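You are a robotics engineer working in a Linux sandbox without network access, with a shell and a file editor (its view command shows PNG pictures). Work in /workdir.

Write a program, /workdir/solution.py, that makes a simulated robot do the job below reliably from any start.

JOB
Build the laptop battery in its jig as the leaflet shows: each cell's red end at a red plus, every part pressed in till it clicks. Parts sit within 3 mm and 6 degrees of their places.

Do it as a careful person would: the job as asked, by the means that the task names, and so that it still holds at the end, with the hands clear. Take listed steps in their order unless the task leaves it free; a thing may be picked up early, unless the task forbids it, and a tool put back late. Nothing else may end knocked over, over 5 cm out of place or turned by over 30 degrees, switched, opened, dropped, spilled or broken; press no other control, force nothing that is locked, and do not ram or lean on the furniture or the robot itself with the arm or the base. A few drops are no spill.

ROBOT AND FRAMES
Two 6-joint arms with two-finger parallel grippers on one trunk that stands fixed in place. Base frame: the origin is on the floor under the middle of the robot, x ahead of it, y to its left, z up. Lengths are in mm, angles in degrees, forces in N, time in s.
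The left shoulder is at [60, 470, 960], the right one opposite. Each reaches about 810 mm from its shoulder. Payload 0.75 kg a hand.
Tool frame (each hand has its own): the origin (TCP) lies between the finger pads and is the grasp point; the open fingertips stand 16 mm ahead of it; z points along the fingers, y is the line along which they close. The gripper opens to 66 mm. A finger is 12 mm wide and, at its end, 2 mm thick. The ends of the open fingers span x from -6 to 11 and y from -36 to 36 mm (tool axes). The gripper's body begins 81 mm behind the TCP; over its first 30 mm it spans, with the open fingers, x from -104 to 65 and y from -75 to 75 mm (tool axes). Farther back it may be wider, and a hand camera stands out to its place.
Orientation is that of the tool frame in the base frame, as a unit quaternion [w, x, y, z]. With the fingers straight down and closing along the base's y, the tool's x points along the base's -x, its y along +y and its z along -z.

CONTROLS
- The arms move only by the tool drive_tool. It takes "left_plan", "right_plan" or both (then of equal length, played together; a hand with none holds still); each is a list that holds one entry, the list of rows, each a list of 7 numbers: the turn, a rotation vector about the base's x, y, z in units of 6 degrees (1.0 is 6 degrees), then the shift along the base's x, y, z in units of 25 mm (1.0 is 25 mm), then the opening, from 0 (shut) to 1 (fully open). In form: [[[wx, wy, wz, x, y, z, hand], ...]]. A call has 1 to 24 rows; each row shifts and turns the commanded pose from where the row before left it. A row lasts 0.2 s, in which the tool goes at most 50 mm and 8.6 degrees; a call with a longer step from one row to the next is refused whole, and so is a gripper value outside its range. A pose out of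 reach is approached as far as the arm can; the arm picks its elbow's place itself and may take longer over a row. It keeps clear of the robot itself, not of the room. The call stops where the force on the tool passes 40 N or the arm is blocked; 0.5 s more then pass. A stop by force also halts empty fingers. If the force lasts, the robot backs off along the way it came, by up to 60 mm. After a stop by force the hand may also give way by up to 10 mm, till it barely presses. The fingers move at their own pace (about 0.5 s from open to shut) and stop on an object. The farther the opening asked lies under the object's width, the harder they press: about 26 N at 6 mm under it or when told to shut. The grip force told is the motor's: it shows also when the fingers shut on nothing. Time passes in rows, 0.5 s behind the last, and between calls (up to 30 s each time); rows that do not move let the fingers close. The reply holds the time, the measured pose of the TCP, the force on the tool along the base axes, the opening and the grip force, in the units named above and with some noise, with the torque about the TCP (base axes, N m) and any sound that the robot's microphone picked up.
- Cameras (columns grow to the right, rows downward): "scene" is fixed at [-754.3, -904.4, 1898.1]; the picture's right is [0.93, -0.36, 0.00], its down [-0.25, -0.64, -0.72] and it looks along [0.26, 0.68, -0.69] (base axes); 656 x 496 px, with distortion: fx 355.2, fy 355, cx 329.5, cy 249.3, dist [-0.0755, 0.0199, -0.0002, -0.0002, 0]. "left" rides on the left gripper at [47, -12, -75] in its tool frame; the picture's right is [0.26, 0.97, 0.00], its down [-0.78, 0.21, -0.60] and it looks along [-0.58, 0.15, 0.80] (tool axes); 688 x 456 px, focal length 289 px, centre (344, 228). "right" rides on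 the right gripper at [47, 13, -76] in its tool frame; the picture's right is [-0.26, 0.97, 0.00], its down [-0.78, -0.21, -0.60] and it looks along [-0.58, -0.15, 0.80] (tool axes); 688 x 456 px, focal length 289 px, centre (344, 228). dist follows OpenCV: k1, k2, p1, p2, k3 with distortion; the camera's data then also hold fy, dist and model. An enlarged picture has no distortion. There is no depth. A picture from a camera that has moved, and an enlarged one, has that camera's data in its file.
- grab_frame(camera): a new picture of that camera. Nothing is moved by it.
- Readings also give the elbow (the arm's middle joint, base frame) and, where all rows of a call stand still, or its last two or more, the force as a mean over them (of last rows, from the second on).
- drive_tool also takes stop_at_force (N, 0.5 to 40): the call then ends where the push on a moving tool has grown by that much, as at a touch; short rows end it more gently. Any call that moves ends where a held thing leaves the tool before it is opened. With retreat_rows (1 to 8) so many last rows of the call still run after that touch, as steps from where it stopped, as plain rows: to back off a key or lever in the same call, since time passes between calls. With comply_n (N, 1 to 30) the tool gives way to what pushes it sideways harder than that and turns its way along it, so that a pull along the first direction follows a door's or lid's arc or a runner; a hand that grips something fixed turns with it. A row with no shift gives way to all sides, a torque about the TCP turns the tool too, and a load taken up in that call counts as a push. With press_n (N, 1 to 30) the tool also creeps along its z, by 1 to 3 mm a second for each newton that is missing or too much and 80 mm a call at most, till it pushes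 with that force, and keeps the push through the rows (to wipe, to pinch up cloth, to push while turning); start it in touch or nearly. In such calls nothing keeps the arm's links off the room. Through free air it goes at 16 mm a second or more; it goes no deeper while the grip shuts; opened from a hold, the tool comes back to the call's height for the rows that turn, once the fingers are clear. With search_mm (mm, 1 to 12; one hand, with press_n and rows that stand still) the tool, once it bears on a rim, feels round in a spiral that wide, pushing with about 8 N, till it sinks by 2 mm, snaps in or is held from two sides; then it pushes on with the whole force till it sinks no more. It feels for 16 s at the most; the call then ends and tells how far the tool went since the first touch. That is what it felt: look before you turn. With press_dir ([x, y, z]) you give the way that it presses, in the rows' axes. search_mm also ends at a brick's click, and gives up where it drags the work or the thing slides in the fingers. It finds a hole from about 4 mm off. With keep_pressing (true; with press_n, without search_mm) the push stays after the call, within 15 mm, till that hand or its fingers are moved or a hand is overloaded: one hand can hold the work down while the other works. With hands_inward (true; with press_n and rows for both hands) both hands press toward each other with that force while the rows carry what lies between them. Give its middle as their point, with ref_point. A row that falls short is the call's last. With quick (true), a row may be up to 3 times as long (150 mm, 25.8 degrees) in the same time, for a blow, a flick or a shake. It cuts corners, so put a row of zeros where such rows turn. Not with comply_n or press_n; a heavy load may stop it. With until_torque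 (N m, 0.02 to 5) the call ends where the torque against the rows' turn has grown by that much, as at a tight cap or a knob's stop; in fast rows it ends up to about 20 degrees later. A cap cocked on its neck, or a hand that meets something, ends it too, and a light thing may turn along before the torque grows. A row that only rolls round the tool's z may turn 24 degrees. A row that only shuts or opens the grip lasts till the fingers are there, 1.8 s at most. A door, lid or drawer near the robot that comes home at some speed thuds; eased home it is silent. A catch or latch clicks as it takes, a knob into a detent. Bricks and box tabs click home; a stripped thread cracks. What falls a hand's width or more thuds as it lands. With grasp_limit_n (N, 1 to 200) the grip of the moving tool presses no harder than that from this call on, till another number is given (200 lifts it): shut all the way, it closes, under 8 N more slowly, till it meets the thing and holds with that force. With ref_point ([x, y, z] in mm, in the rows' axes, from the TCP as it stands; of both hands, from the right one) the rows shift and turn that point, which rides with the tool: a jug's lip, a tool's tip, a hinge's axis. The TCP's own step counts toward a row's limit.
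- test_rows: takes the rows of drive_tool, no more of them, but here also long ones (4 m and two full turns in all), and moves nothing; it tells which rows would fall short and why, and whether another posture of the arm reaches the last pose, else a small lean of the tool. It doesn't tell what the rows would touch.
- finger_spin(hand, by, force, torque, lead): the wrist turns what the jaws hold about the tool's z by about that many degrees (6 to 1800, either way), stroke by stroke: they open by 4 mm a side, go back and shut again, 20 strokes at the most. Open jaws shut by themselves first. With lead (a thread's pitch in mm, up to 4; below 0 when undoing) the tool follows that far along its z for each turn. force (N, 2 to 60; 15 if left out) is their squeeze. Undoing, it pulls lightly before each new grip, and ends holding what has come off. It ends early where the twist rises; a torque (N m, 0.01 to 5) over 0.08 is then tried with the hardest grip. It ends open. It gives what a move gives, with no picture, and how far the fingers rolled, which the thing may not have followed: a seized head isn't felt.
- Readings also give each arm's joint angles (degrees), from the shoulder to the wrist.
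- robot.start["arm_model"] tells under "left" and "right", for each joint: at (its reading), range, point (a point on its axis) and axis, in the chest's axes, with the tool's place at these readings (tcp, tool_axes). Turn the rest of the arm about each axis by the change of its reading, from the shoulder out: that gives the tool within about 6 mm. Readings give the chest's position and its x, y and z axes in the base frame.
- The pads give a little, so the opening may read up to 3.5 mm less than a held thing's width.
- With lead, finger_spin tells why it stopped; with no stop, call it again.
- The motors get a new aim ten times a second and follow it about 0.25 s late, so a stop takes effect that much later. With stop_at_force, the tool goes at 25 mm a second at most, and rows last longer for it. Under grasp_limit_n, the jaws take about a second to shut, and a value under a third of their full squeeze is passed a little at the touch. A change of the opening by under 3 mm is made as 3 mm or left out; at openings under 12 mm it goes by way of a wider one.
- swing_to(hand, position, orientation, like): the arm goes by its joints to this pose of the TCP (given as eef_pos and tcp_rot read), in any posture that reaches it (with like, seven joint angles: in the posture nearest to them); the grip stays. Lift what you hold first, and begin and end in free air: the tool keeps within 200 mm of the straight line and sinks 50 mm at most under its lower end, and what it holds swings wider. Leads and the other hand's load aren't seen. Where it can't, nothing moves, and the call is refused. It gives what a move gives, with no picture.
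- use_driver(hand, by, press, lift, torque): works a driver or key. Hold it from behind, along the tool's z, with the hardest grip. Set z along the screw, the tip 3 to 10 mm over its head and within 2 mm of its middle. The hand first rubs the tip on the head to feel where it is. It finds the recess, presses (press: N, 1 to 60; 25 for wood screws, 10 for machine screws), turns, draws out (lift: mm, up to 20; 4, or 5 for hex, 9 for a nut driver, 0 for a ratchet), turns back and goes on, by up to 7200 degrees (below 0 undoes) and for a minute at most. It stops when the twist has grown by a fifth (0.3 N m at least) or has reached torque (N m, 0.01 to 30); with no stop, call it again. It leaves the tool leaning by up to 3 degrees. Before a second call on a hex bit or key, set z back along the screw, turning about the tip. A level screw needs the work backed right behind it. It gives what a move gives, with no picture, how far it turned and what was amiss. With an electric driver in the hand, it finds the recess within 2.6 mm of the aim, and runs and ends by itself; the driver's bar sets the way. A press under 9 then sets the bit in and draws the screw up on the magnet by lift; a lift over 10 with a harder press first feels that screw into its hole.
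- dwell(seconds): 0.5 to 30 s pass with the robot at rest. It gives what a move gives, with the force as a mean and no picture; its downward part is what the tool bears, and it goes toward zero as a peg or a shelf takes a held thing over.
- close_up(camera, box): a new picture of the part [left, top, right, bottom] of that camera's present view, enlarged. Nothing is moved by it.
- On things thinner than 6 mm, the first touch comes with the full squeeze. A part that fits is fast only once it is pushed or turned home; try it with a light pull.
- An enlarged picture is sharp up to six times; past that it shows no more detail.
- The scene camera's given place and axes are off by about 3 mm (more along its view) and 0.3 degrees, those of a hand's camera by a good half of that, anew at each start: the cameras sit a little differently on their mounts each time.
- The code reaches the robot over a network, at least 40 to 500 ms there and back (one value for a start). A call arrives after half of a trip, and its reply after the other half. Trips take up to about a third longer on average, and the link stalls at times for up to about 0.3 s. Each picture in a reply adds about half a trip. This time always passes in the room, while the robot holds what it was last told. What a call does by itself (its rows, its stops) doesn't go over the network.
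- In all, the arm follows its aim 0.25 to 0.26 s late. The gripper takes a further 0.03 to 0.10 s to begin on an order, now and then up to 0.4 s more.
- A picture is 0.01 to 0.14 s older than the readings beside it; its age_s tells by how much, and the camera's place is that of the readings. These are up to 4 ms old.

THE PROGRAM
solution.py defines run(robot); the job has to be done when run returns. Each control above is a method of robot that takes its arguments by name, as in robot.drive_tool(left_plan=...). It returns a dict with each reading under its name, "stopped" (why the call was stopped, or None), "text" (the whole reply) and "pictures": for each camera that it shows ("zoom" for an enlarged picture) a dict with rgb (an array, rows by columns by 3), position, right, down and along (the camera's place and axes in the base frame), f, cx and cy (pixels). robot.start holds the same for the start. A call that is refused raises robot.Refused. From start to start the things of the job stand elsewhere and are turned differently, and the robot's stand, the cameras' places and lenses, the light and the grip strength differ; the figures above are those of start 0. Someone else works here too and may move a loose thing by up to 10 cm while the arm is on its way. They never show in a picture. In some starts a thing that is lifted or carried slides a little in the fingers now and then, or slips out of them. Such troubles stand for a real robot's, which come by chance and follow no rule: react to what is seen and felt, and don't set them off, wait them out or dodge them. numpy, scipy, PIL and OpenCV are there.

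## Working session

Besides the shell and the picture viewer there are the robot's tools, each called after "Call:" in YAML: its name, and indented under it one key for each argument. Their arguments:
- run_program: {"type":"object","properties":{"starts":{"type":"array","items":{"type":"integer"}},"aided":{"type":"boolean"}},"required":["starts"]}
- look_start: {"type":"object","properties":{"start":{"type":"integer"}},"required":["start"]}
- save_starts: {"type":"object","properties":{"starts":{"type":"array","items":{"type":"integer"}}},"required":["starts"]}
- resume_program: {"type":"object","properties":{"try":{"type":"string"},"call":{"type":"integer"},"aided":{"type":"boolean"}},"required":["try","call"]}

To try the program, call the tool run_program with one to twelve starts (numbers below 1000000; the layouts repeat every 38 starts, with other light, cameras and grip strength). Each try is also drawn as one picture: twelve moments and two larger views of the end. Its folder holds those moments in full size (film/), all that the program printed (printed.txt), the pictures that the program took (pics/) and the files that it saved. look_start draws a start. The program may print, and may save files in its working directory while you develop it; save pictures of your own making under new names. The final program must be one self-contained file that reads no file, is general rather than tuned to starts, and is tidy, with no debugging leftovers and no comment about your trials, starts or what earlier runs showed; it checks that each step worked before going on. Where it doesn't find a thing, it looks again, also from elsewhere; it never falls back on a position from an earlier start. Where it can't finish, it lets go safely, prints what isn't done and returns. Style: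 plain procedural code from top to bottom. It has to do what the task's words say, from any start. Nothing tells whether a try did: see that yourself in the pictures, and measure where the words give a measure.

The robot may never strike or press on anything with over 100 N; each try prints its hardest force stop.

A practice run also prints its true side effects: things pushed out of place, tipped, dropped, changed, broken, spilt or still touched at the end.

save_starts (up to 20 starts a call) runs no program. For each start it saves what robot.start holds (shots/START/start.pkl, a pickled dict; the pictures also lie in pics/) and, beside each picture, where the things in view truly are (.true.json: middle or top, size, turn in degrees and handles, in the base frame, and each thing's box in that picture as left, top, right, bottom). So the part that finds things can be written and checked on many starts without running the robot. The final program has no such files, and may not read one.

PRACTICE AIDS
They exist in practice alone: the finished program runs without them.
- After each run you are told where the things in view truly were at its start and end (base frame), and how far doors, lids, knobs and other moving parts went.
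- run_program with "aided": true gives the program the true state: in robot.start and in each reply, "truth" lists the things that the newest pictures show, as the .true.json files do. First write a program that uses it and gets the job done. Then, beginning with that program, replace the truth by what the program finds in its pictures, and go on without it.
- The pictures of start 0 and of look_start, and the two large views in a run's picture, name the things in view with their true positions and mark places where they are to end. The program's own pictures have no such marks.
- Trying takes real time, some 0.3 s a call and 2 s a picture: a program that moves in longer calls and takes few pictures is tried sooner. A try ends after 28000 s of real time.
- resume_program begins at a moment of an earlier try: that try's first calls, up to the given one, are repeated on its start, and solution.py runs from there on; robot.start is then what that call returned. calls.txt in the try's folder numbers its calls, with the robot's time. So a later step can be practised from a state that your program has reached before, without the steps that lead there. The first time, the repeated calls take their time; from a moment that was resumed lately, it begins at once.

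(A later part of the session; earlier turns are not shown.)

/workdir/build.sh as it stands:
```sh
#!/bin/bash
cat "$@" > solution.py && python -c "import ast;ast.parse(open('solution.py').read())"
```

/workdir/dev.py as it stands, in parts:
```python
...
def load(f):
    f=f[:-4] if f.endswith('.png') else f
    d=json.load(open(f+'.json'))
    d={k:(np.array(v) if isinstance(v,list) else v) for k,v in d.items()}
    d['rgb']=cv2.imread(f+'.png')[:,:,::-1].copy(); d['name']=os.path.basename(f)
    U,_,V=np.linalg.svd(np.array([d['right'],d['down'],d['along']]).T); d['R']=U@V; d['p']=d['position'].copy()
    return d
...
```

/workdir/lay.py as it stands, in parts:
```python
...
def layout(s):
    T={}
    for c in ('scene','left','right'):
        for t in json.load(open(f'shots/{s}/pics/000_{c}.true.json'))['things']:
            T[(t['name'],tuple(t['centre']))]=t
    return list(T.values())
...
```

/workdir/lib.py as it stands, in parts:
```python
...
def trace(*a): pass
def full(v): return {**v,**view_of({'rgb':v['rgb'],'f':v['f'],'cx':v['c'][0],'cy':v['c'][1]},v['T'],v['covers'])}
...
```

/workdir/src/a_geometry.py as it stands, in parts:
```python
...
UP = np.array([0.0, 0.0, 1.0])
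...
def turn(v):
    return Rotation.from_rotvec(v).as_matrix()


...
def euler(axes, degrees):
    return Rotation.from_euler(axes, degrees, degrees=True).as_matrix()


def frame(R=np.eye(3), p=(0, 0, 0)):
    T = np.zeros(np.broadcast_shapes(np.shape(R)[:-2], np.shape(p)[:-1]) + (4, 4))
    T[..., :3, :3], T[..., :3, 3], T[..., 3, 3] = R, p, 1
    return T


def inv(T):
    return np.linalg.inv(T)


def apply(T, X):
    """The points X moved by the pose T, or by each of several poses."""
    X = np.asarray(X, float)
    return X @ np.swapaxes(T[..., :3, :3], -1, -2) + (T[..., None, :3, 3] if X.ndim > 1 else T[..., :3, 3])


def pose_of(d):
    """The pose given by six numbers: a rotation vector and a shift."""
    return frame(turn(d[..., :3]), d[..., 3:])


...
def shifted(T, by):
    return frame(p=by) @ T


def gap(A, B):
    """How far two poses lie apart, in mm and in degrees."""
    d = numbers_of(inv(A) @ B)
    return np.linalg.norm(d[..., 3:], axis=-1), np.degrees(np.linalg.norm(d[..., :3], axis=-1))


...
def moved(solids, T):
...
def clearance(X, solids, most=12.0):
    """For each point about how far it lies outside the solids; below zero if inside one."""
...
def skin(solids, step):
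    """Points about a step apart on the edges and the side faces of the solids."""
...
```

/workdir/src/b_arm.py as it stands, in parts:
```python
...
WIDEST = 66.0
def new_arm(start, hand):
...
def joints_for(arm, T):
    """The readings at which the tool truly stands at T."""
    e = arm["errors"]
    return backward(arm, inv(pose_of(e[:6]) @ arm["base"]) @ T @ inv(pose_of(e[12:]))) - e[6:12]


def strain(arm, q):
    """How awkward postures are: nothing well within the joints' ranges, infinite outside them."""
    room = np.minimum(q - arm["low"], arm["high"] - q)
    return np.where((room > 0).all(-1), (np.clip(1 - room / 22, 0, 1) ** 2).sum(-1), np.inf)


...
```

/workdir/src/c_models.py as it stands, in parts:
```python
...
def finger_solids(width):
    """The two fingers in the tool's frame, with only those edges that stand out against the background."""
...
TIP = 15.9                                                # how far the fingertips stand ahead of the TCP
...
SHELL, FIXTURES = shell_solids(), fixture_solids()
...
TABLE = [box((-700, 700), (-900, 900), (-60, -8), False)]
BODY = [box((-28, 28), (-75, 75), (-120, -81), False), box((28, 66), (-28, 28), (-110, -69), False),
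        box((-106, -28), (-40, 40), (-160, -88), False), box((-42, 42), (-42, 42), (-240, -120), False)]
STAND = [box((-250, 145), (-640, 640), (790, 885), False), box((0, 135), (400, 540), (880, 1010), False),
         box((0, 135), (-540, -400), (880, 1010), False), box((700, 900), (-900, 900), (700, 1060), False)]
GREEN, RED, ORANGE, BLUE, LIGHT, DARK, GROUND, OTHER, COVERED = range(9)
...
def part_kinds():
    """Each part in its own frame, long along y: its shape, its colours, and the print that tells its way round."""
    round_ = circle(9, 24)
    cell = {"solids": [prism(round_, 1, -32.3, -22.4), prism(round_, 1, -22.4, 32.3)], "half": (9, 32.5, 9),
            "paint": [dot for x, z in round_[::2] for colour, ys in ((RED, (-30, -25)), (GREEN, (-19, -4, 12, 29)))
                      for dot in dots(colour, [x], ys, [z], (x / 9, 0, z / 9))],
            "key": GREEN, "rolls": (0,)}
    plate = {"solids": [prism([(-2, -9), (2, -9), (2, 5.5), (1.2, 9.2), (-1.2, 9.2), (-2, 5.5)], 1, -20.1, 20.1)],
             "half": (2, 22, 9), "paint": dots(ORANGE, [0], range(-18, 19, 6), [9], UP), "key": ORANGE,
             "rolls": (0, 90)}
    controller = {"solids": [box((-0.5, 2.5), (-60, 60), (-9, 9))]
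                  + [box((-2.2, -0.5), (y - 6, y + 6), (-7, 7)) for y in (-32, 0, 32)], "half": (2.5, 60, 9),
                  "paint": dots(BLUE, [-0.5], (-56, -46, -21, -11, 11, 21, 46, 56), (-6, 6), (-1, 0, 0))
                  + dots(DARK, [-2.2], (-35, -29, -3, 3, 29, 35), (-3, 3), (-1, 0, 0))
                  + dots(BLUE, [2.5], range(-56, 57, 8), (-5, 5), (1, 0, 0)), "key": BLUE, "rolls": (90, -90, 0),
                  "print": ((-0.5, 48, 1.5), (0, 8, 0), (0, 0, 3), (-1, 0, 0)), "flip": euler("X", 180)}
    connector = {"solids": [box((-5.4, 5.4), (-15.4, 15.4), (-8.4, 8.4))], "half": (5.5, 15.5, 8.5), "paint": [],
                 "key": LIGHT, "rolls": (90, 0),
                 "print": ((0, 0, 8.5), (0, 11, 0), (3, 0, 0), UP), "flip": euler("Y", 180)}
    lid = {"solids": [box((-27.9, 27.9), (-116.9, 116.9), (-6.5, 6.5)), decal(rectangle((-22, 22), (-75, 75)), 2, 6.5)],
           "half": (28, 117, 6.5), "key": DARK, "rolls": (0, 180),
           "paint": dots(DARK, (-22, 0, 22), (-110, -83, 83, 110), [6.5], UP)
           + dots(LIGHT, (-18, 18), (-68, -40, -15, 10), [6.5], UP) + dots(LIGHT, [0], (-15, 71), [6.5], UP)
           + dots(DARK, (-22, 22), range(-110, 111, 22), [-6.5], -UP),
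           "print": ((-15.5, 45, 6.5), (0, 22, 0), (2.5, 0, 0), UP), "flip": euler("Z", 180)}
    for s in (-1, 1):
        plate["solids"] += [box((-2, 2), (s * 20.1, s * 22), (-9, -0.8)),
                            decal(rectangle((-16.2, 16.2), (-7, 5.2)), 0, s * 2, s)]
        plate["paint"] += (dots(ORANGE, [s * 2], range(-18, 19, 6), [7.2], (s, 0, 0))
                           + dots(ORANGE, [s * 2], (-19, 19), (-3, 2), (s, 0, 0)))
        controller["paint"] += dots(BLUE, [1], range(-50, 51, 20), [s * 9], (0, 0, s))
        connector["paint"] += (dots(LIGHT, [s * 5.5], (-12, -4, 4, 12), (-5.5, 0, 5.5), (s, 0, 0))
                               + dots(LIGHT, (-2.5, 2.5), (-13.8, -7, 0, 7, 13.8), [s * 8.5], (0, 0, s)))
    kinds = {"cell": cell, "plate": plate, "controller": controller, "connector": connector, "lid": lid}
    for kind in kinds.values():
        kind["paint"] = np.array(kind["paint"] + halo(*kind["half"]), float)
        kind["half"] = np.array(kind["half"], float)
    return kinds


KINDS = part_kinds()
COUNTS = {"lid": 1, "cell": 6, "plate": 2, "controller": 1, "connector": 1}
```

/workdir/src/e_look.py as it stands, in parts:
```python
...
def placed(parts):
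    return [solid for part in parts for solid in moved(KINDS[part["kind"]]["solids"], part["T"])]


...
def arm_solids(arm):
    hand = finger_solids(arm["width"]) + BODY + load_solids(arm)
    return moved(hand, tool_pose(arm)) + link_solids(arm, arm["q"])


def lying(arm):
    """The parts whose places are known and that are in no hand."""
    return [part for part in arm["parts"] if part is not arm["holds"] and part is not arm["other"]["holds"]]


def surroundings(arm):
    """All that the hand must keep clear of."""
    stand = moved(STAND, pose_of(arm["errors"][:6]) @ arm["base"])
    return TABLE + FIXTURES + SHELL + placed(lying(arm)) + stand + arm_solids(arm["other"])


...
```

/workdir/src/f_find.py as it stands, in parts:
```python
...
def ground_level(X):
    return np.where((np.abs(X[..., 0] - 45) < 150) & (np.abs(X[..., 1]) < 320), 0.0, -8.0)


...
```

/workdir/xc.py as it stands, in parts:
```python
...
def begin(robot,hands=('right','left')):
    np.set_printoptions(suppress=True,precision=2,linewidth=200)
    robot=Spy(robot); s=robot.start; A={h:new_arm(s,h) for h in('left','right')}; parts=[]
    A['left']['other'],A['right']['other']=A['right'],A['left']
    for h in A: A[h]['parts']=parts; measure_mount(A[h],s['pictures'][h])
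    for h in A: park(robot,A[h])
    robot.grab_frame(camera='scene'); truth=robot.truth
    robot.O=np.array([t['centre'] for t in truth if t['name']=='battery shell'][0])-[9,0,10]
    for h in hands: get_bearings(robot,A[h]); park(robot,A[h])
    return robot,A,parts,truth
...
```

Call:
run_program:
  starts: [7]
  aided: true

```text
start 7: the program crashed; ended at 20 s after 6 calls; force stops 0; side effects: none; picture: runs/018_start7/film.png
truly, at the start (base frame, mm): controller board middle [300.0, -71.0, 750.0], turned 83.0 degrees; battery connector middle [289.0, -345.0, 745.0], turned -67.0 degrees; contact plate middle [328.0, -153.0, 757.0], turned -90.0 degrees; contact plate middle [328.0, -203.0, 757.0], turned -90.0 degrees; battery cell middle [285.0, 327.0, 757.0], turned -90.0 degrees; battery cell middle [368.0, 292.0, 757.0], turned 90.0 degrees; battery cell middle [418.0, 292.0, 757.0], turned -90.0 degrees; battery cell middle [269.0, 166.0, 757.0], turned -58.0 degrees; battery cell middle [368.0, 202.0, 757.0], turned -90.0 degrees; battery cell middle [418.0, 202.0, 757.0], turned -90.0 degrees; battery lid middle [492.0, 36.0, 755.0], turned -100.0 degrees; battery shell middle [377.0, 22.0, 758.0], turned -90.0 degrees; battery parts board middle [413.0, 22.0, 748.0], turned -90.0 degrees
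truly, at the end (base frame, mm): controller board middle [300.0, -71.0, 750.0], turned 83.0 degrees; battery cell middle [285.0, 327.0, 757.0], turned -90.0 degrees; battery cell middle [368.0, 292.0, 757.0], turned 90.0 degrees; battery cell middle [418.0, 292.0, 757.0], turned -90.0 degrees; battery cell middle [368.0, 202.0, 757.0], turned -90.0 degrees; battery cell middle [418.0, 202.0, 757.0], turned -90.0 degrees; battery lid middle [492.0, 36.0, 755.0], turned -100.0 degrees; yellow plug middle [563.0, -677.0, 745.0], turned -90.0 degrees
Traceback (most recent call last):
  File "solution.py", line 1070, in run
    robot,A,parts,truth=begin(robot,('right',)); arm=A['right']
                        ~~~~~^^^^^^^^^^^^^^^^^^
  File "solution.py", line 1017, in begin
    robot.O=np.array([t['centre'] for t in truth if t['name']=='battery shell'][0])-[9,0,10]
                     ~~~~~~~~~~~~~~~~~~~~~~~~~~~~~~~~~~~~~~~~~~~~~~~~~~~~~~~~~~^^^
IndexError: list index out of range
```

```bash
cd /workdir && sed -i "s/    robot.grab_frame(camera='scene'); truth=robot.truth/    truth=robot.truth=s['truth']/" xc.py && ./build.sh src/*.py xc.py x5.py
```

```text
(no output)
```

Call:
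run_program:
  starts: [7]
  aided: true

```text
start 7: the program crashed; ended at 209 s after 122 calls; force stops 0; side effects: pack plate1 is still touched; picture: runs/019_start7/film.png
truly, at the start (base frame, mm): controller board middle [300.0, -71.0, 750.0], turned 83.0 degrees; battery connector middle [289.0, -345.0, 745.0], turned -67.0 degrees; contact plate middle [328.0, -153.0, 757.0], turned -90.0 degrees; contact plate middle [328.0, -203.0, 757.0], turned -90.0 degrees; battery cell middle [285.0, 327.0, 757.0], turned -90.0 degrees; battery cell middle [368.0, 292.0, 757.0], turned 90.0 degrees; battery cell middle [418.0, 292.0, 757.0], turned -90.0 degrees; battery cell middle [269.0, 166.0, 757.0], turned -58.0 degrees; battery cell middle [368.0, 202.0, 757.0], turned -90.0 degrees; battery cell middle [418.0, 202.0, 757.0], turned -90.0 degrees; battery lid middle [492.0, 36.0, 755.0], turned -100.0 degrees; battery shell middle [377.0, 22.0, 758.0], turned -90.0 degrees; battery parts board middle [413.0, 22.0, 748.0], turned -90.0 degrees
truly, at the end (base frame, mm): controller board middle [300.0, -71.0, 750.0], turned 83.0 degrees; contact plate middle [364.0, -13.0, 760.0], turned -91.0 degrees; contact plate middle [363.0, 48.0, 769.0], turned -90.0 degrees; battery cell middle [285.0, 327.0, 757.0], turned -90.0 degrees; battery cell middle [368.0, 292.0, 757.0], turned 90.0 degrees; battery cell middle [418.0, 292.0, 757.0], turned -90.0 degrees; battery cell middle [368.0, 202.0, 757.0], turned -90.0 degrees; battery cell middle [418.0, 202.0, 757.0], turned -90.0 degrees; battery lid middle [492.0, 36.0, 755.0], turned -100.0 degrees; battery shell middle [378.0, 23.0, 758.0], turned -90.0 degrees; battery parts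 board middle [413.0, 22.0, 748.0], turned -90.0 degrees; battery leaflet middle [760.0, 19.0, 873.0], turned -92.0 degrees
Traceback (most recent call last):
  File "solution.py", line 1085, in run
    o=push(robot,arm,joints_for(arm,tool(0)),(0,0,-F),ways,trim); state('F%d'%F,robot,arm,o); say('     part',deg(inv(goal)@tool_pose(arm)@arm['grasp']))
  File "solution.py", line 1068, in push
    return swing(robot,arm,q,ways,trim+GIVE*tau)
  File "solution.py", line 334, in swing
    reply = robot.swing_to(hand=arm["hand"], position=T[:3, 3].tolist(),
  File "solution.py", line 1006, in f
    r=getattr(s.r,k)(**kw); s.n+=1; s.last=r
Refused: it found no way there; nothing moved
```

```bash
cd /workdir && cat runs/019_start7/trace.txt | cut -c1-260
```

```text
   jig right [47. 27. 71. 11. 71. 65.] share 0.93 seen 986 surprise 1.1 [  0.77  -2.94   2.86 -47.45  28.44  -0.88]
   look right [50. 29. 83. 13. 53. 60.] share 0.88 seen 1284 surprise 0.4 [-0.1  -0.14 -0.03  0.29 -0.52 -0.25]
   look right [ 65.  43.  69.  -8.  49. 125.] share 0.84 seen 1835 surprise 1.2 [-0.31 -0.03  0.02  0.56 -0.09 -0.28]
   look right [36. 44. 75. 36. 70. 97.] share 0.88 seen 1187 surprise 2.5 [-0.23  0.07 -0.13  0.76  0.62  0.24]
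   look right [ 50.  47.  57.  17.  72. 122.] share 0.85 seen 1489 surprise 0.8 [-0.06  0.01 -0.04 -0.23 -0.04 -0.15]
G [ 50.61  30.44 105.27  -1.47  42.3   47.83]
   look right [ 47.  23. 106.  -1.  49.  84.] share 0.92 seen 494 surprise 1.7 [ 0.06 -0.01  0.06  0.26  0.18  0.53]
   look right [ 51.  26. 104.  -1.  48.  48.] share 0.89 seen 816 surprise 0.5 [ 0.03  0.04  0.02 -0.08 -0.04  0.25]
 refit 0.9460431654676259 0.7057300097118807 [ -39.98 -175.44    9.18] (array([ -40., -175.,    9.]), -90.0, 0)
   settle [ 0.18  0.17  0.03 -0.53 -0.76  0.43]
   settle [-0.27 -0.26  0.11  0.72  0.2  -0.3 ]
31 down tip [ -40.48 -175.31   11.8 ] F [0.3 0.2 3.2] w 14.4 grip 0.1 (None, False) []
   wanted [ -39.92 -175.34   11.68]
32 shut tip [ -40.88 -175.     11.33] F [-2.59 -1.57  2.65] w 2.9 grip 33.8 (None, False) []
34 lift tip [ -40.14 -173.71   52.77] F [-0.26 -0.06 -5.24] w 2.9 grip 33.3 (None, False) []
   look right [ 51.  27. 102.  -2.  52.  49.] share 0.86 seen 873 surprise 1.2 [-0.02 -0.    0.02  0.04 -0.19  0.15]
  in hand share 0.87 seen 104 [-2.68 -0.27 -0.15] [0.12 0.18 0.  ] sd [0.82 1.73 0.8  0.4  0.25 1.32]
  part at [ -39.43 -173.43   50.42] true (array([ -39., -174.,   50.]), -91.0, 1)
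   look right [57. 51. 58. -3. 71. 55.] share 0.85 seen 1659 surprise 1.7 [ 0.02  0.02 -0.03 -0.1   0.15  0.46]
  in hand share 0.96 seen 114 [ 0.86  0.12 -0.05] [-0.02 -0.1  -0.28] sd [0.81 1.74 0.74 0.4  0.24 1.3 ]
  part at [ -2.75 -37.38  41.76] true (array([ -3., -37.,  42.]), -90.0, 2)
   settle [-0.07  0.18  0.08 -0.65  0.13 -1.79]
   settle [-0.18 -0.29 -0.3   0.41 -0.08  0.25]
   settle [-0.04  0.03  0.31  0.22  0.26  0.01]
   look right [57. 52. 60. -2. 68. 55.] share 0.85 seen 1536 surprise 8.9 [-0.    0.01 -0.   -0.12 -0.06  0.54]
  in hand share 0.90 seen 111 [ 0.6   0.12 -0.04] [ 0.09 -0.   -0.08] sd [0.82 1.74 0.78 0.39 0.25 1.31]
  part at [ -3.21 -35.15  22.57] true (array([ -3., -35.,  22.]), -91.0, 2)
   settle [-0.12  0.18 -0.09 -0.25  0.31 -1.62]
   settle [-0.03 -0.37  0.04 -0.19 -0.18  0.06]
51 z7 tip [ -3.1  -35.77  20.66] F [-0.2  1.7  3.5] w 2.9 grip 32.7 (None, False) []
     part [-0.44 -0.16 -0.17 -0.23 -0.68  6.89]
52 z4 tip [ -3.99 -36.22  16.97] F [-2.3 -2.5  2.9] w 2.9 grip 33.3 (None, False) []
     part [-0.16 -0.04 -0.22 -0.69  0.22  3.19]
53 z2 tip [ -4.59 -35.96  14.83] F [-4.2 -4.2  3.9] w 2.9 grip 32.5 (None, False) []
     part [-0.1  -0.01 -0.19 -0.43  0.82  1.05]
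54 z0 tip [ -4.6  -35.97  14.74] F [-4.2 -4.2  5.5] w 2.9 grip 32.7 (None, False) []
     part [-0.1  -0.   -0.19 -0.44  0.83  0.96]
55 z-2 tip [ -4.36 -35.72  14.63] F [-3.7 -6.2  6.7] w 2.9 grip 33.1 (None, False) []
     part [-0.16 -0.08 -0.19 -0.18  0.58  0.85]
   look right [57. 52. 61. -2. 65. 55.] share 0.85 seen 1434 surprise 20.2 [ 0.02 -0.01 -0.02  0.49 -0.29 -0.38]
  in hand share 0.95 seen 111 [ 0.26  0.25 -0.1 ] [ 0.1  -0.01 -0.16] sd [0.81 1.75 0.78 0.4  0.25 1.31]
  part at [ -4.17 -35.4   13.46] true (array([ -4., -36.,  13.]), -91.0, 1)
time_s: 118.7
left_eef_pos: [319.2, 490.6, 981.3]
left_tcp_rot: [0.002, -0.293, 0.956, 0.001]
left_contact_force: [6.2, -0.7, 1.5]
left_moment: [0.0, 0.14, 0.03]
left_width: 65.9
left_grip_force: 0.1
left_joint angles: [-4.5, -16.6, 0.0, 122.8, -0.1, 73.7, 29.7]
left_elbow: [32.0, 468.0, 1265.2]
right_eef_pos: [363.9, -7.5, 777.9]
right_tcp_rot: [0.021, -0.026, 0.999, 0.001]
right_contact_force: [-3.7, -6.2, 6.7]
right_moment: [-0.08, 0.15, 0.03]
right_width: 2.9
right_grip_force: 33.1
right_joint angles: [57.4, 52.2, 0.0, 61.3, -2.1, 65.2, 55.2]
right_elbow: [207.8, -240.1, 1096.8]
chest position: [-0.2, -0.0, 960.1]
chest axes: [[1.0, 0.0, 0.0001], [0.0, 1.0, 0.0], [-0.0001, 0.0, 1.0]]
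57 F4 tip [ -4.69 -35.23  14.84] F [3.3 5.8 9.9] w 2.9 grip 33.3 (None, False) []
     part [-0.07 -0.03 -0.06  0.31  1.01  1.22]
   look right [57. 52. 62. -2. 65. 55.] share 0.85 seen 1430 surprise 2.8 [ 0.   -0.02  0.01  0.1  -0.06 -0.14]
  in hand share 0.94 seen 111 [ 0.38  0.14 -0.02] [ 0.06 -0.04 -0.08] sd [0.81 1.76 0.77 0.4  0.25 1.31]
  part at [ -4.16 -35.18  13.45] true (array([ -4., -36.,  13.]), -91.0, 2)
59 F8 tip [ -4.9  -35.31  13.85] F [ 2.8  3.6 13.2] w 2.9 grip 32.8 (None, False) ['heard: snap']
     part [-0.08 -0.01 -0.07  0.2   1.28  0.31]
   look right [57. 52. 62. -2. 64. 55.] share 0.85 seen 1426 surprise 5.0 [ 0.02 -0.02 -0.01  0.21  0.03 -0.09]
  in hand share 0.90 seen 113 [-0.1   0.68  0.07] [-0.01 -0.   -0.19] sd [0.81 1.72 0.76 0.4  0.25 1.31]
  part at [ -4.46 -35.34  12.61] true (array([ -4., -36.,  12.]), -91.0, 0)
61 F12 tip [ -5.02 -35.38  13.79] F [ 1.7  4.6 15.9] w 2.9 grip 32.9 (None, False) []
     part [ 0.43 -0.1  -0.18  0.13  1.39  0.45]
   look right [57. 52. 63. -2. 64. 55.] share 0.85 seen 1430 surprise 1.4 [-0.01 -0.    0.01  0.02 -0.01 -0.11]
  in hand share 0.88 seen 113 [ 0.02  0.51 -0.08] [ 0.07  0.03 -0.19] sd [0.81 1.74 0.76 0.4  0.25 1.31]
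  part at [ -4.49 -35.34  12.74] true (array([ -4., -36.,  12.]), -91.0, 0)
63 F16 tip [ -4.98 -35.35  13.78] F [ 1.7  3.5 18.4] w 2.9 grip 33.5 (None, False) []
     part [ 0.14  0.21 -0.22  0.18  1.41  0.63]
   look right [58. 52. 63. -3. 63. 56.] share 0.86 seen 1425 surprise 0.5 [ 0.    0.   -0.02  0.05 -0.   -0.05]
  in hand share 0.89 seen 113 [-0.15  0.65 -0.17] [ 0.04  0.04 -0.14] sd [0.81 1.75 0.77 0.41 0.25 1.3 ]
  part at [ -4.47 -35.29  12.83] true (array([ -4., -36.,  12.]), -91.0, 0)
65 F20 tip [ -4.94 -35.25  13.66] F [ 1.5  5.1 19.3] w 2.9 grip 32.9 (None, False) []
     part [ 0.27  0.04 -0.04  0.32  1.4   0.66]
   look right [58. 51. 63. -4. 63. 57.] share 0.86 seen 1427 surprise 1.0 [ 0.01  0.   -0.02  0.04  0.08 -0.05]
  in hand share 0.91 seen 113 [-0.15  0.74 -0.  ] [ 0.1   0.02 -0.11] sd [0.81 1.75 0.76 0.41 0.25 1.3 ]
  part at [ -4.52 -35.24  12.82] true (array([ -4., -36.,  12.]), -91.0, 0)
67 F25 tip [ -4.83 -35.32  13.3 ] F [ 1.4  5.5 22.7] w 2.9 grip 33.0 (None, False) []
     part [ 0.3  -0.18 -0.08  0.28  1.38  0.41]
   look right [58. 51. 64. -4. 62. 57.] share 0.85 seen 1434 surprise 1.6 [ 0.02  0.01 -0.03  0.09  0.05 -0.01]
  in hand share 0.88 seen 116 [-0.02  0.85  0.2 ] [ 0.11 -0.07 -0.3 ] sd [0.79 1.76 0.74 0.41 0.25 1.3 ]
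  part at [ -4.55 -35.35  12.73] true (array([ -4., -36.,  12.]), -91.0, 0)
69 F30 tip [ -4.68 -35.26  12.74] F [ 1.3  4.8 25.6] w 2.9 grip 32.9 (None, False) []
     part [ 0.32  0.17 -0.23  0.27  1.35  0.16]
   look right [58. 51. 64. -5. 62. 58.] share 0.86 seen 1431 surprise 1.4 [-0.01 -0.01  0.    0.09  0.08  0.03]
  in hand share 0.91 seen 116 [-0.18  0.91  0.06] [ 0.04 -0.05 -0.36] sd [0.79 1.77 0.73 0.41 0.25 1.29]
  part at [ -4.48 -35.36  12.47] true (array([ -4., -36.,  12.]), -91.0, 0)
72 open tip [ -5.47 -35.17  12.82] F [ 0.13  0.29 -1.19] w 13.7 grip 0.1 (None, False) []
   look right [59. 47. 63. -5. 67. 58.] share 0.84 seen 1735 surprise 2.0 [-0.06  0.02  0.03 -0.06 -0.15  0.14]
true (array([ -4., -36.,  12.]), -91.0, 0)
   look right [46. 47. 70. 19. 63. 75.] share 0.81 seen 908 surprise 1.6 [-0.01 -0.03 -0.08  0.4   0.03 -0.16]
seated 0.9124579124579124 [-0.12 -0.69 -0.41 -0.06  1.39  0.49]
G [ 45.65  25.72 114.41  -1.43  37.81  42.89]
   look right [37. 29. 99. 10. 65. 68.] share 0.91 seen 220 surprise 0.7 [ 0.05  0.01  0.04 -0.34  0.19  0.32]
   look right [ 46.  21. 114.  -1.  43.  43.] share 0.89 seen 618 surprise 1.4 [ 0.05 -0.02 -0.07  0.51  0.08  0.42]
 refit 0.9043824701195219 0.7174985138677428 [ -40.1  -225.05    9.4 ] (array([ -40., -225.,    9.]), -90.0, 0)
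   settle [-0.02 -0.06  0.04  0.67 -0.44  0.9 ]
   settle [-0.01  0.07 -0.06 -0.64 -0.08 -0.16]
87 down tip [ -39.62 -225.13   11.96] F [0.8 1.3 2.7] w 13.7 grip 0.0 (None, False) []
   wanted [ -40.04 -225.07   11.9 ]
88 shut tip [ -39.94 -225.45   11.44] F [-2.54 -1.19  3.41] w 2.9 grip 33.2 (None, False) []
90 lift tip [ -39.56 -224.8    54.36] F [-0.37 -0.17 -5.18] w 2.9 grip 33.2 (None, False) []
   look right [ 45.  20. 113.   1.  45.  40.] share 0.85 seen 628 surprise 0.4 [-0.04  0.03  0.01  0.03 -0.08 -0.2 ]
  in hand share 0.87 seen 116 [-1.74 -1.16 -0.14] [-0.01  0.11 -0.15] sd [0.8  1.71 0.75 0.38 0.24 1.31]
  part at [ -39.76 -224.6    52.52] true (array([ -40., -225.,   52.]), -90.0, 2)
   look right [61. 70. 19. -1. 90. 58.] share 0.81 seen 1680 surprise 7.3 [ 0.1   0.03 -0.02  0.7   0.94  0.3 ]
  in hand share 0.93 seen 116 [0.46 0.16 0.05] [ 0.16 -0.01 -0.32] sd [0.79 1.7  0.73 0.38 0.24 1.31]
  part at [-10.4   27.77  51.66] true (array([-10.,  27.,  51.]), -90.0, 1)
   settle [ -1.67  -0.87   0.29   3.77  -6.76 -17.86]
   settle [ -0.2    0.2   -0.48  11.8  -10.62   2.65]
   settle [  0.63   0.71  -0.23  14.01 -15.33   2.85]
   look right [61. 68. 29. -1. 84. 58.] share 0.85 seen 1313 surprise 8.3 [-0.01  0.05 -0.06 -0.07 -0.66 -0.09]
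  in hand share 0.90 seen 115 [0.87 0.15 0.04] [ 0.06 -0.15 -0.25] sd [0.81 1.7  0.74 0.37 0.24 1.31]
  part at [-17.24  20.56  21.22] true (array([-17.,  21.,  21.]), -90.0, 2)
   settle [-0.62 -0.09  0.06  3.68 -7.56  0.99]
   settle [  0.91   0.12   0.08   8.2  -11.72   2.07]
   settle [ -0.18   0.14   0.14   8.35 -14.49  -1.03]
110 z7 tip [-10.41  19.94  22.37] F [ -8.4 -12.3   3.6] w 2.9 grip 32.7 (None, False) []
     part [  0.26  -0.03  -0.21 -15.62   7.76   9.05]
111 z4 tip [-9.52 20.42 22.  ] F [-0.4  2.6  8. ] w 2.9 grip 33.1 (None, False) []
     part [  0.06   0.05  -0.18 -15.14   6.87   8.67]
112 z2 tip [-9.19 20.89 21.99] F [ -8.8 -14.9   8.3] w 2.9 grip 32.9 (None, False) []
     part [  0.03  -0.04  -0.18 -14.67   6.54   8.66]
113 z0 tip [-8.75 21.6  22.18] F [-1.5 -0.8  9.5] w 2.9 grip 33.3 (None, False) []
     part [ -0.05  -0.23  -0.19 -13.96   6.1    8.85]
114 z-2 tip [-8.49 21.98 22.17] F [ -9.  -14.9   9.6] w 2.9 grip 33.0 (None, False) []
     part [ -0.12  -0.31  -0.19 -13.57   5.84   8.84]
   look right [60. 67. 31. -0. 81. 57.] share 0.83 seen 1455 surprise 9.0 [-0.12  0.05  0.02 -0.26 -0.36  0.03]
  in hand share 0.92 seen 118 [ 0.34  1.13 -0.15] [ 0.11 -0.07 -0.28] sd [0.78 1.68 0.72 0.38 0.24 1.3 ]
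  part at [-8.64 22.14 21.13] true (array([-8., 22., 21.]), -90.0, 0)
time_s: 202.5
left_eef_pos: [319.1, 490.6, 981.3]
left_tcp_rot: [0.002, -0.294, 0.956, 0.0]
left_contact_force: [6.0, 0.2, 1.2]
left_moment: [-0.02, 0.1, 0.02]
left_width: 65.9
left_grip_force: 0.0
left_joint angles: [-4.5, -16.6, 0.0, 122.8, -0.1, 73.7, 29.6]
left_elbow: [32.0, 468.0, 1265.2]
right_eef_pos: [360.8, 50.3, 784.3]
right_tcp_rot: [0.01, -0.025, 1.0, 0.008]
right_contact_force: [-9.0, -14.9, 9.6]
right_moment: [-0.04, 0.2, -0.03]
right_width: 2.9
right_grip_force: 33.0
right_joint angles: [60.1, 66.5, 0.0, 31.3, -0.5, 80.8, 57.2]
right_elbow: [209.0, -211.1, 1025.2]
chest position: [-0.2, -0.1, 960.1]
chest axes: [[1.0, 0.0, 0.0001], [0.0, 1.0, 0.0001], [-0.0001, -0.0001, 1.0]]
116 F4 tip [-6.79 23.81 22.  ] F [ 0.4 -0.2 13.1] w 2.9 grip 33.1 (None, False) []
     part [  0.08  -0.19  -0.19 -11.8    4.22   8.95]
   look right [60. 67. 31. -1. 80. 58.] share 0.84 seen 1499 surprise 15.6 [0.01 0.   0.05 0.3  0.38 0.01]
  in hand share 0.91 seen 119 [ 0.12  1.11 -0.05] [ 0.12  0.   -0.28] sd [0.77 1.75 0.7  0.38 0.24 1.3 ]
  part at [-7.37 23.65 21.22] true (array([-7., 23., 21.]), -90.0, 1)
118 F8 tip [-5.73 24.92 21.7 ] F [ -6.  -12.2  16.4] w 2.9 grip 32.5 (None, False) []
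     part [  0.46   0.    -0.08 -10.69   3.27   8.92]
   look right [61. 67. 31. -2. 80. 58.] share 0.83 seen 1545 surprise 12.8 [-0.07  0.02  0.1  -0.07 -0.02 -0.02]
  in hand share 0.98 seen 120 [0.06 0.44 0.09] [ 0.05 -0.01 -0.28] sd [0.76 1.71 0.7  0.38 0.24 1.3 ]
  part at [-6.22 24.78 21.25] true (array([-6., 25., 21.]), -91.0, 1)
120 F12 tip [-4.34 26.54 21.43] F [ 0.8  3.2 18.6] w 2.9 grip 33.3 (None, False) []
     part [ 0.34 -0.3  -0.36 -9.08  1.93  8.93]
   look right [61. 67. 31. -2. 80. 58.] share 0.77 seen 1556 surprise 69.2 [ 0.1  -0.02 -0.06  0.44  0.59  0.01]
  in hand share 0.95 seen 120 [0.28 1.15 0.13] [ 0.19 -0.02 -0.23] sd [0.76 1.71 0.69 0.39 0.24 1.3 ]
  part at [-5.13 26.39 21.16] true (array([-5., 26., 21.]), -90.0, 1)
```

```bash
cd /workdir && python - <<'E'
import re
s=open('src/c_models.py').read()
s=s.replace('''    """Each part in its own frame, long along y: its shape, its colours, and the print that tells its way round."""
''','''    """Each part in its own frame, long along y: its shape, its colours, and the print that tells its way round.

    A grip is: closing axis, middle and half sizes of what is pinched, places along y, depths of the fingertips.
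    "same" lists the turns that leave a part as it is. "rim" is the height over its seat at which it is free of
    the shell, and "drop" the greatest height from which it may be let go."""
''')
s=s.replace('''            "key": GREEN, "rolls": (0,)}''','''            "key": GREEN, "rolls": (0,), "same": euler("Y", np.arange(0, 360, 15)[:, None]), "rim": 18, "drop": 7,
            "grips": [(0, (0, 0, 0), (9, 30, 2.5), (-20, -13, -6, 0, 6, 13, 20), (-2, -0.5, 1, 2.5, 4))]}''')
s=s.replace('''             "rolls": (0, 90)}''','''             "rolls": (0, 90), "same": euler("Z", [[0], [180]]), "rim": 9, "drop": 4,
             "grips": [(0, (0, 0, -1), (2, 20, 8), (-10, -5, 0, 5, 10), (-8, -6, -4, -2.5, 0, 3)),
                       (1, (0, 0, 0), (2, 21, 9), (0,), (-2, -0.5, 1)),
                       (2, (0, 0, 0), (2, 20, 9), (-10, 0, 10), (-2, -0.5, 1))]}''')
s=s.replace('''(0, 0, 3), (-1, 0, 0)), "flip": euler("X", 180)}''','''(0, 0, 3), (-1, 0, 0)), "flip": euler("X", 180),
                  "rim": 9, "drop": 4,
                  "grips": [(2, (1, 0, 0), (1.5, 60, 9), range(-48, 49, 12), (-3, -2, -1, -0.2, 0.6, 1.2, 3))]
                  + [(0, (0.15, y, 0), (2.35, 6, 7), (-3, 0, 3), (-6, -4.5, -3, -1.5, 1, 4)) for y in (-32, 0, 32)]}''')
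s=s.replace('''(3, 0, 0), UP), "flip": euler("Y", 180)}''','''(3, 0, 0), UP), "flip": euler("Y", 180), "rim": 6, "drop": 2,
                 "grips": [(axis, (0, 0, 0), (5.5, 15.5, 8.5), (0,) if axis == 1 else (-9, 0, 9), np.arange(-6, 5, 1.5))
                           for axis in range(3)]}''')
s=s.replace('''(2.5, 0, 0), UP), "flip": euler("Z", 180)}''','''(2.5, 0, 0), UP), "flip": euler("Z", 180), "rim": 10, "drop": 3,
           "grips": [(0, (0, 0, 0), (28, 117, 6.5), range(-60, 61, 15), (-1, 1, 3, 4.5))]}''')
s=s.replace('''        kind["half"] = np.array(kind["half"], float)
''','''        kind["half"] = np.array(kind["half"], float)
        kind["same"] = frame(kind.get("same", [np.eye(3)]))
''')
s=s.replace('''COUNTS = {''','''STEPS = ([("controller", frame(p=(22, 0, 12))), ("connector", frame(p=(37, 0, 11.5)))]
         + [("plate", frame(euler("Z", 90), (-4.5, y, 12))) for y in (-35.5, 35.5)]
         + [("cell", frame(p=(x, y, 12))) for x in (6.5, -15.5) for y in (-71, 0, 71)]
         + [("lid", frame(p=(0, 0, 18.5)))])
COUNTS = {''')
open('src/c_models.py','w').write(s)
s=open('src/e_look.py').read()
s=s.replace('''def surroundings(arm):
    """All that the hand must keep clear of."""
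    stand = moved(STAND, pose_of(arm["errors"][:6]) @ arm["base"])
    return TABLE + FIXTURES + SHELL + placed(lying(arm)) + stand + arm_solids(arm["other"])
''','''def scenery(arm, but=None):
    stand = moved(STAND, pose_of(arm["errors"][:6]) @ arm["base"])
    return TABLE + FIXTURES + SHELL + stand + placed(part for part in lying(arm) if part is not but)


def surroundings(arm):
    """All that the hand must keep clear of."""
    return scenery(arm) + arm_solids(arm["other"])
''')
open('src/e_look.py','w').write(s)
E
cat > src/g_plan.py <<'E'


# ---------------------------------------------------------------- choosing grasps

TIPS = np.array([3.5, 0, TIP])                            # the middle of the fingertips in the tool's frame
PAD = np.array([(x, 0, TIP - z) for x in np.arange(-1, 8.1) for z in np.arange(0.25, 7, 0.5)])
HAND_OVER = 3.0                                           # what passing a part to the other hand costs


def hold_cost(kind, grip, G):
    """How poorly these grasps hold: by little of the pads on the part, or far from its middle."""
    _, middle, half, _, _ = grip
    area = (np.abs(apply(G, PAD) - middle) <= half).all(-1).sum(-1) / 2
    inside = apply(inv(G), np.vstack([s["corners"] for s in KINDS[kind]["solids"]]))
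    fits = (np.abs(inside[..., 0]).max(-1) > 50) & (np.abs(G[:, 1, 2]) < 0.72) | (inside[..., 2].min(-1) > -35)
    cost = 3 * np.exp(-area / 14) + (np.linalg.norm(apply(G, TIPS), axis=-1) / 55) ** 2
    return np.where(fits & (area >= 5), cost, np.inf)


def grasps_of(kind):
    """All ways to pinch a part: the tool's poses in the part's frame, the widths, and the costs."""
    if "grasps" not in KINDS[kind]:
        found = []
        for grip in KINDS[kind]["grips"]:
            axis, middle, half, places, depths = grip
            closing = np.eye(3)[axis]
            first = np.roll(np.eye(3), axis - 1, axis=0)
            R = turn(np.radians(np.arange(0, 360, 15))[:, None] * closing) @ first
            R = np.vstack([R, R @ euler("Z", 180)])
            G = np.vstack([frame(R, np.add(middle, (0, y, 0)) + R @ (depth * UP - TIPS)) for y in places for depth in depths])
            if len(KINDS[kind]["same"]) > 2:
                G = G[G[:, 2, 2] < 0]
            cost = hold_cost(kind, grip, G)
            found.append([a[np.isfinite(cost)] for a in (G, np.full(len(G), 2.0 * half[axis]), cost)])
        KINDS[kind]["grasps"] = [np.concatenate(a) for a in zip(*found)]
    return KINDS[kind]["grasps"]


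def finger_points(step):
    """Points on the shut hand, dense at the fingertips, and for each the way it goes when the hand opens."""
    fingers = finger_solids(0.1)
    fine, coarse = skin(fingers[::3], step), skin(fingers, 5 * step)
    X = np.vstack([fine[fine[:, 2] > TIP - 18], coarse[coarse[:, 2] <= TIP - 18]])
    body = skin(BODY, 45)
    ways = np.outer(np.r_[np.sign(X[:, 1]), np.zeros(len(body))], (0, 1, 0))
    return np.vstack([X, body]), ways


HAND, OPENS = finger_points(3.0)


def hand_room(T, openings, solids, most=6.0):
    """How far the hand stays from the solids at each of these poses. Its body is given a wider berth."""
    X = HAND + OPENS * (np.broadcast_to(openings, len(T))[:, None, None] / 2 + 0.5)
    berth = np.clip((TIP - 15 - HAND[:, 2]) / 10, 0, 9)
    return (clearance(X @ np.swapaxes(T[:, :3, :3], 1, 2) + T[:, None, :3, 3], solids, most + 9) - berth).min(1)


def posture_cost(arm, T, away):
    """The cost of standing at these poses, and of standing a little way off them."""
    here, there = (strain(arm, joints_for(arm, pose)) for pose in (T, frame(p=away) @ T))
    return np.maximum(here, there)


def best_few(cost, most):
    order = np.argsort(cost)[:most]
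    return order[np.isfinite(cost[order])]


def pick_costs(arm, part, G, widths, hold):
    """The cost of taking the lying part with each grasp, and how wide to open for it."""
    T = part["T"] @ G
    cost, openings = np.full(len(G), np.inf), np.minimum(widths + 12, WIDEST)
    lowest = apply(T, np.array([(-1.5, 0, TIP), (8.6, 0, TIP)]))[..., 2].min(-1) - np.abs(T[:, 2, 1]) * widths / 2
    i = np.flatnonzero((T[:, 2, 2] < -0.3) & (lowest > part["T"][2, 3] - 22))
    cost[i] = posture_cost(arm, T[i], 25 * UP) + 1 + T[i, 2, 2] + 2 * T[i, 2, 1] ** 2
    i = best_few(cost + hold, 700)
    around = scenery(arm, part)
    ground = hand_room(T[i], openings[i], around[:2])
    i, ground = i[ground > -0.1], ground[ground > -0.1]
    checked = np.full(len(G), np.inf)
    for margin in (6, 2.5) if len(i) else ():
        opening = np.minimum(widths[i] + 2 * margin, WIDEST)
        room = np.minimum(hand_room(T[i], opening, around[2:]), hand_room(T[i], widths[i], around[2:]) + 1)
        room = np.minimum(room, hand_room(T[i] @ frame(p=-14 * UP), opening, around[2:]) - 1)
        total = np.where(room > 0, cost[i] + 2 * np.clip(1 - room / 3, 0, 1) + (6 - margin) / 4, np.inf)
        better = total < checked[i]
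        checked[i[better]], openings[i[better]] = total[better], opening[better]
    return checked, openings


def place_costs(arm, part, seat, G, widths, hold):
    """The cost of putting the part into its seat with each grasp, and the height at which to let go."""
    kind = KINDS[part["kind"]]
    T = seat @ G
    cost, heights = np.full(len(G), np.inf), np.zeros(len(G))
    i = np.flatnonzero(T[:, 2, 2] < -0.3)
    cost[i] = posture_cost(arm, T[i], (kind["rim"] + 15) * UP) + 1 + T[i, 2, 2]
    i = best_few(cost + hold, 500)
    around, checked = scenery(arm, part), np.full(len(G), np.inf)
    for height in np.arange(0, kind["drop"] + 0.1) if len(i) else ():
        raised = shifted(T[i], height * UP)
        room = np.minimum(hand_room(raised, widths[i] - 1, around), hand_room(raised, widths[i] + 3, around))
        total = np.where(room > 0.3, cost[i] + np.clip(1 - room / 1.5, 0, 1) + 0.25 * height + 0.4 * (height > 0), np.inf)
        better = total < checked[i]
        checked[i[better]], heights[i[better]] = total[better], height
    return checked, heights


def sharing_costs(grasp, width, G, widths):
    """The cost of the other hand's holding the part by each of G while one hand has it by grasp."""
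    cost = np.full(len(G), np.inf)
    T = inv(grasp) @ G
    i = np.flatnonzero(T[:, 2, 2] < 0.55)
    if len(i):
        hand = finger_solids(width) + finger_solids(min(width + 12, WIDEST)) + BODY
        room = hand_room(T[i], np.minimum(widths[i] + 12, WIDEST), hand, 14)
        cost[i] = np.where(room > 4, HAND_OVER + 1.5 * np.clip(1 - room / 14, 0, 1) + np.clip(T[i, 2, 2], 0, 1), np.inf)
    return cost


def meeting(giver, given, taker, taken):
    """The cost and the part's pose of a place where both hands can hold it by these grasps, low over the table."""
    R = Rotation.random(5000, random_state=0).as_matrix()
    downs = np.maximum((R @ given[:3, 2])[:, 2], (R @ taken[:3, 2])[:, 2])
    across = np.sign(giver["shoulder"][1]) * (R @ (taken[:3, 2] - given[:3, 2]))[:, 1]
    R = R[(downs < 0.1) & (across > 0)]
    base = pose_of(giver["errors"][:6]) @ giver["base"]
    spots = [(*apply(base, (x, y, 0))[:2], z) for x in (330, 400, 470) for y in (-90, 0, 90) for z in (65, 95, 135)]
    T = np.vstack([frame(R, spot) for spot in spots])
    cost = T[:, 2, 3] / 100 + 0.6 * (np.abs(T[:, 0, 3] - 9) < 60) * (np.abs(T[:, 1, 3]) < 150)
    for arm, G in ((giver, given), (taker, taken)):
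        i = np.flatnonzero(np.isfinite(cost))
        cost[i] += posture_cost(arm, T[i] @ G, -50 * (T[i] @ G)[:, :3, 2]) if len(i) else 0
    i = best_few(cost, 150)
    for G in (given, taken) if len(i) else ():
        cost[i[hand_room(T[i] @ G, 40, scenery(giver), 15) < 12]] = np.inf
    i = i[np.argmin(cost[i])] if len(i) else 0
    return cost[i], T[i]


def spread_out(G, cost, most):
    """The cheapest grasps that differ clearly from each other."""
    chosen = []
    for i in best_few(cost, 400):
        if len(chosen) < most and all(np.dot(gap(G[i], G[j]), (1 / 20, 1 / 40)) > 1 for j in chosen):
            chosen.append(i)
    return chosen


def plan(arms, part, seat, shunned=()):
    """The cheapest way to bring a part to its seat, as a list of holds, each with its arm. Empty if there is none."""
    same = KINDS[part["kind"]]["same"]
    G, widths, hold = grasps_of(part["kind"])
    G, widths, hold = (same[:, None] @ G).reshape(-1, 4, 4), np.tile(widths, len(same)), np.tile(hold, len(same))

    def alike(cost):
        return np.tile(cost.reshape(len(same), -1).min(0), len(same))

    def link(arm, i, **more):
        return {"arm": arm, "grasp": G[i], "width": widths[i], **more}

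    ends = {arm["hand"]: hold + alike(place_costs(arm, part, seat, G, widths, hold)[0]) for arm in arms}
    firsts, routes = [], []
    for arm in arms:
        if arm["holds"] is part:
            first = {"arm": arm, "grasp": inv(arm["grasp"]), "width": arm["pinch"]}
            firsts.append((0.0, first))
            routes.append((placing(arm, seat)[0], [first]))
        elif arm["other"]["holds"] is not part:
            cost, openings = pick_costs(arm, part, G, widths, hold)
            for hand, grasp in shunned:
                cost += (hand == arm["hand"]) * 3 * (np.dot((1 / 8, 1 / 20), gap(grasp, G)) < 1)
            firsts += [(cost[i] + hold[i], link(arm, i, opening=openings[i])) for i in spread_out(G, cost + hold, 8)]
            i = np.argmin(cost + ends[arm["hand"]])
            routes.append((cost[i] + ends[arm["hand"]][i], [link(arm, i, opening=openings[i])]))
    best = min(routes, key=lambda route: route[0])
    for passes in (1, 2):
        routes = []
        for cost, first in firsts:
            if cost + passes * (HAND_OVER + 1) < best[0]:
                arm = first["arm"]
                if passes == 1:
                    total = cost + ends[arm["other"]["hand"]]
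                    i = best_few(total, 1200)
                    total[np.setdiff1d(np.arange(len(G)), i)] = np.inf
                    total[i] += sharing_costs(first["grasp"], first["width"], G[i], widths[i])
                    routes += [(total[j], [first, link(arm["other"], j)]) for j in spread_out(G, total, 3)]
                    continue
                i = best_few(hold + np.random.default_rng(0).random(len(G)), 900)
                middle = cost + hold[i] + sharing_costs(first["grasp"], first["width"], G[i], widths[i])
                i, middle = i[np.isfinite(middle)], middle[np.isfinite(middle)]
                for last in spread_out(G, ends[arm["hand"]], 3) if len(i) else ():
                    total = middle + ends[arm["hand"]][last] + sharing_costs(G[last], widths[last], G[i], widths[i])
                    routes += [(total[j], [first, link(arm["other"], i[j]), link(arm, last)]) for j in best_few(total, 1)]
        for cost, route in sorted(routes, key=lambda route: route[0])[:14]:
            for a, b in zip(route, route[1:]):
                if cost + 0.65 < best[0]:
                    extra, b["meeting"] = meeting(a["arm"], a["grasp"], b["arm"], b["grasp"])
                    cost += extra
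                else:
                    cost = np.inf
            best = min(best, (cost, route), key=lambda route: route[0])
    trace("plan", part, best)
    return best[1] if np.isfinite(best[0]) else []


def placing(arm, seat):
    """For the part as it is held: the cost of seating it, which way round it goes in, and the height of release."""
    same = KINDS[arm["holds"]["kind"]]["same"]
    cost, heights = place_costs(arm, arm["holds"], seat, same @ inv(arm["grasp"]), np.full(len(same), arm["pinch"]), 0)
    i = np.argmin(cost)
    return cost[i], seat @ same[i], heights[i]
E
cat > t18.py <<'E'
from lib import *
import lib,lay
NAME={'cell':'battery cell','plate':'contact plate','controller':'controller board','connector':'battery connector','lid':'battery lid'}
def world(s,J=None):
    st=pickle.load(open(f'shots/{s}/start.pkl','rb')); L=lay.layout(s); O=np.array([t for t in L if t['name']=='battery shell'][0]['centre'])-[9,0,10]
    A=[new_arm(st,h) for h in('left','right')]; A[0]['other'],A[1]['other']=A[1],A[0]; parts=[]
    for a in A: a['parts']=parts; a['base']=frame(p=-(O if J is None else np.r_[J,748]))
    for k,n in NAME.items():
        for t in L:
            if t['name']!=n: continue
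            P=np.array(t['centre'])-O; R=euler('Z',t['yaw']+90)
            if k=='plate': R=euler('Z',90)
            if k=='controller': R=R@euler('Y',90); P[2]=ground_level(P)+2.5 if t['tilt']==90 else P[2]+1
            if k=='connector': R=R@euler('Y',180 if t['tilt']==180 else 90); P[2]=ground_level(P)+(8.5 if t['tilt']==180 else 5.5)
            if k=='lid': P[2]=6.5
            parts.append({'kind':k,'T':frame(R,P),'seated':False})
    return A,parts
def tr(tag,*a):
    global last
    if tag=='plan': last=a[1][0]
lib.trace=tr
def desc(l):
    G=l['grasp']; return '%s w%.0f tip%s a%s'%(l['arm']['hand'][0],l['width'],np.round(apply(G,TIPS)).astype(int).tolist(),np.round(G[:3,2],1).tolist())+(' @%s'%np.round(l['meeting'][:3,3]).astype(int).tolist() if 'meeting' in l else '')
if __name__=='__main__':
  print({k:len(grasps_of(k)[0]) for k in KINDS},len(HAND))
  for s in map(int,sys.argv[1:]):
    A,parts=world(s); print('start',s)
    for k,seat in STEPS:
        c=[p for p in parts if p['kind']==k and not p['seated']]
        if not c: continue
        p=c[0]; t0=time.time(); r=plan(A,p,seat)
        print(' %-10s %.1f %.1fs'%(k,last,time.time()-t0),' | '.join(map(desc,r)))
        p['T']=seat; p['seated']=True
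E
python t18.py 7 6
```

```text
{'cell': 746, 'plate': 1908, 'controller': 3780, 'connector': 2632, 'lid': 1008} 516
start 7
 controller 4.8 2.5s r w18 tip[2, 0, 0] a[1.0, 0.0, 0.0] | l w5 tip[0, 30, 3] a[0.0, -0.3, -1.0] @[102, -22, 65]Traceback (most recent call last):
  File "/workdir/t18.py", line 31, in <module>
    p=c[0]; t0=time.time(); r=plan(A,p,seat)
                              ~~~~^^^^^^^^^^
  File "/workdir/src/g_plan.py", line 171, in plan
    cost, openings = pick_costs(arm, part, G, widths, hold)
                     ~~~~~~~~~~^^^^^^^^^^^^^^^^^^^^^^^^^^^^
  File "/workdir/src/g_plan.py", line 79, in pick_costs
    ground = hand_room(T[i], openings[i], around[:2])
  File "/workdir/src/g_plan.py", line 56, in hand_room
    return (clearance(X @ np.swapaxes(T[:, :3, :3], 1, 2) + T[:, None, :3, 3], solids, most + 9) - berth).min(1)
            ~~~~~~~~~^^^^^^^^^^^^^^^^^^^^^^^^^^^^^^^^^^^^^^^^^^^^^^^^^^^^^^^^^^^^^^^^^^^^^^^^^^^
  File "/workdir/src/a_geometry.py", line 150, in clearance
    low, high = flat.min(0), flat.max(0)
                ~~~~~~~~^^^
    return umr_minimum(a, axis, None, out, keepdims, initial, where)
ValueError: zero-size array to reduction operation minimum which has no identity
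```

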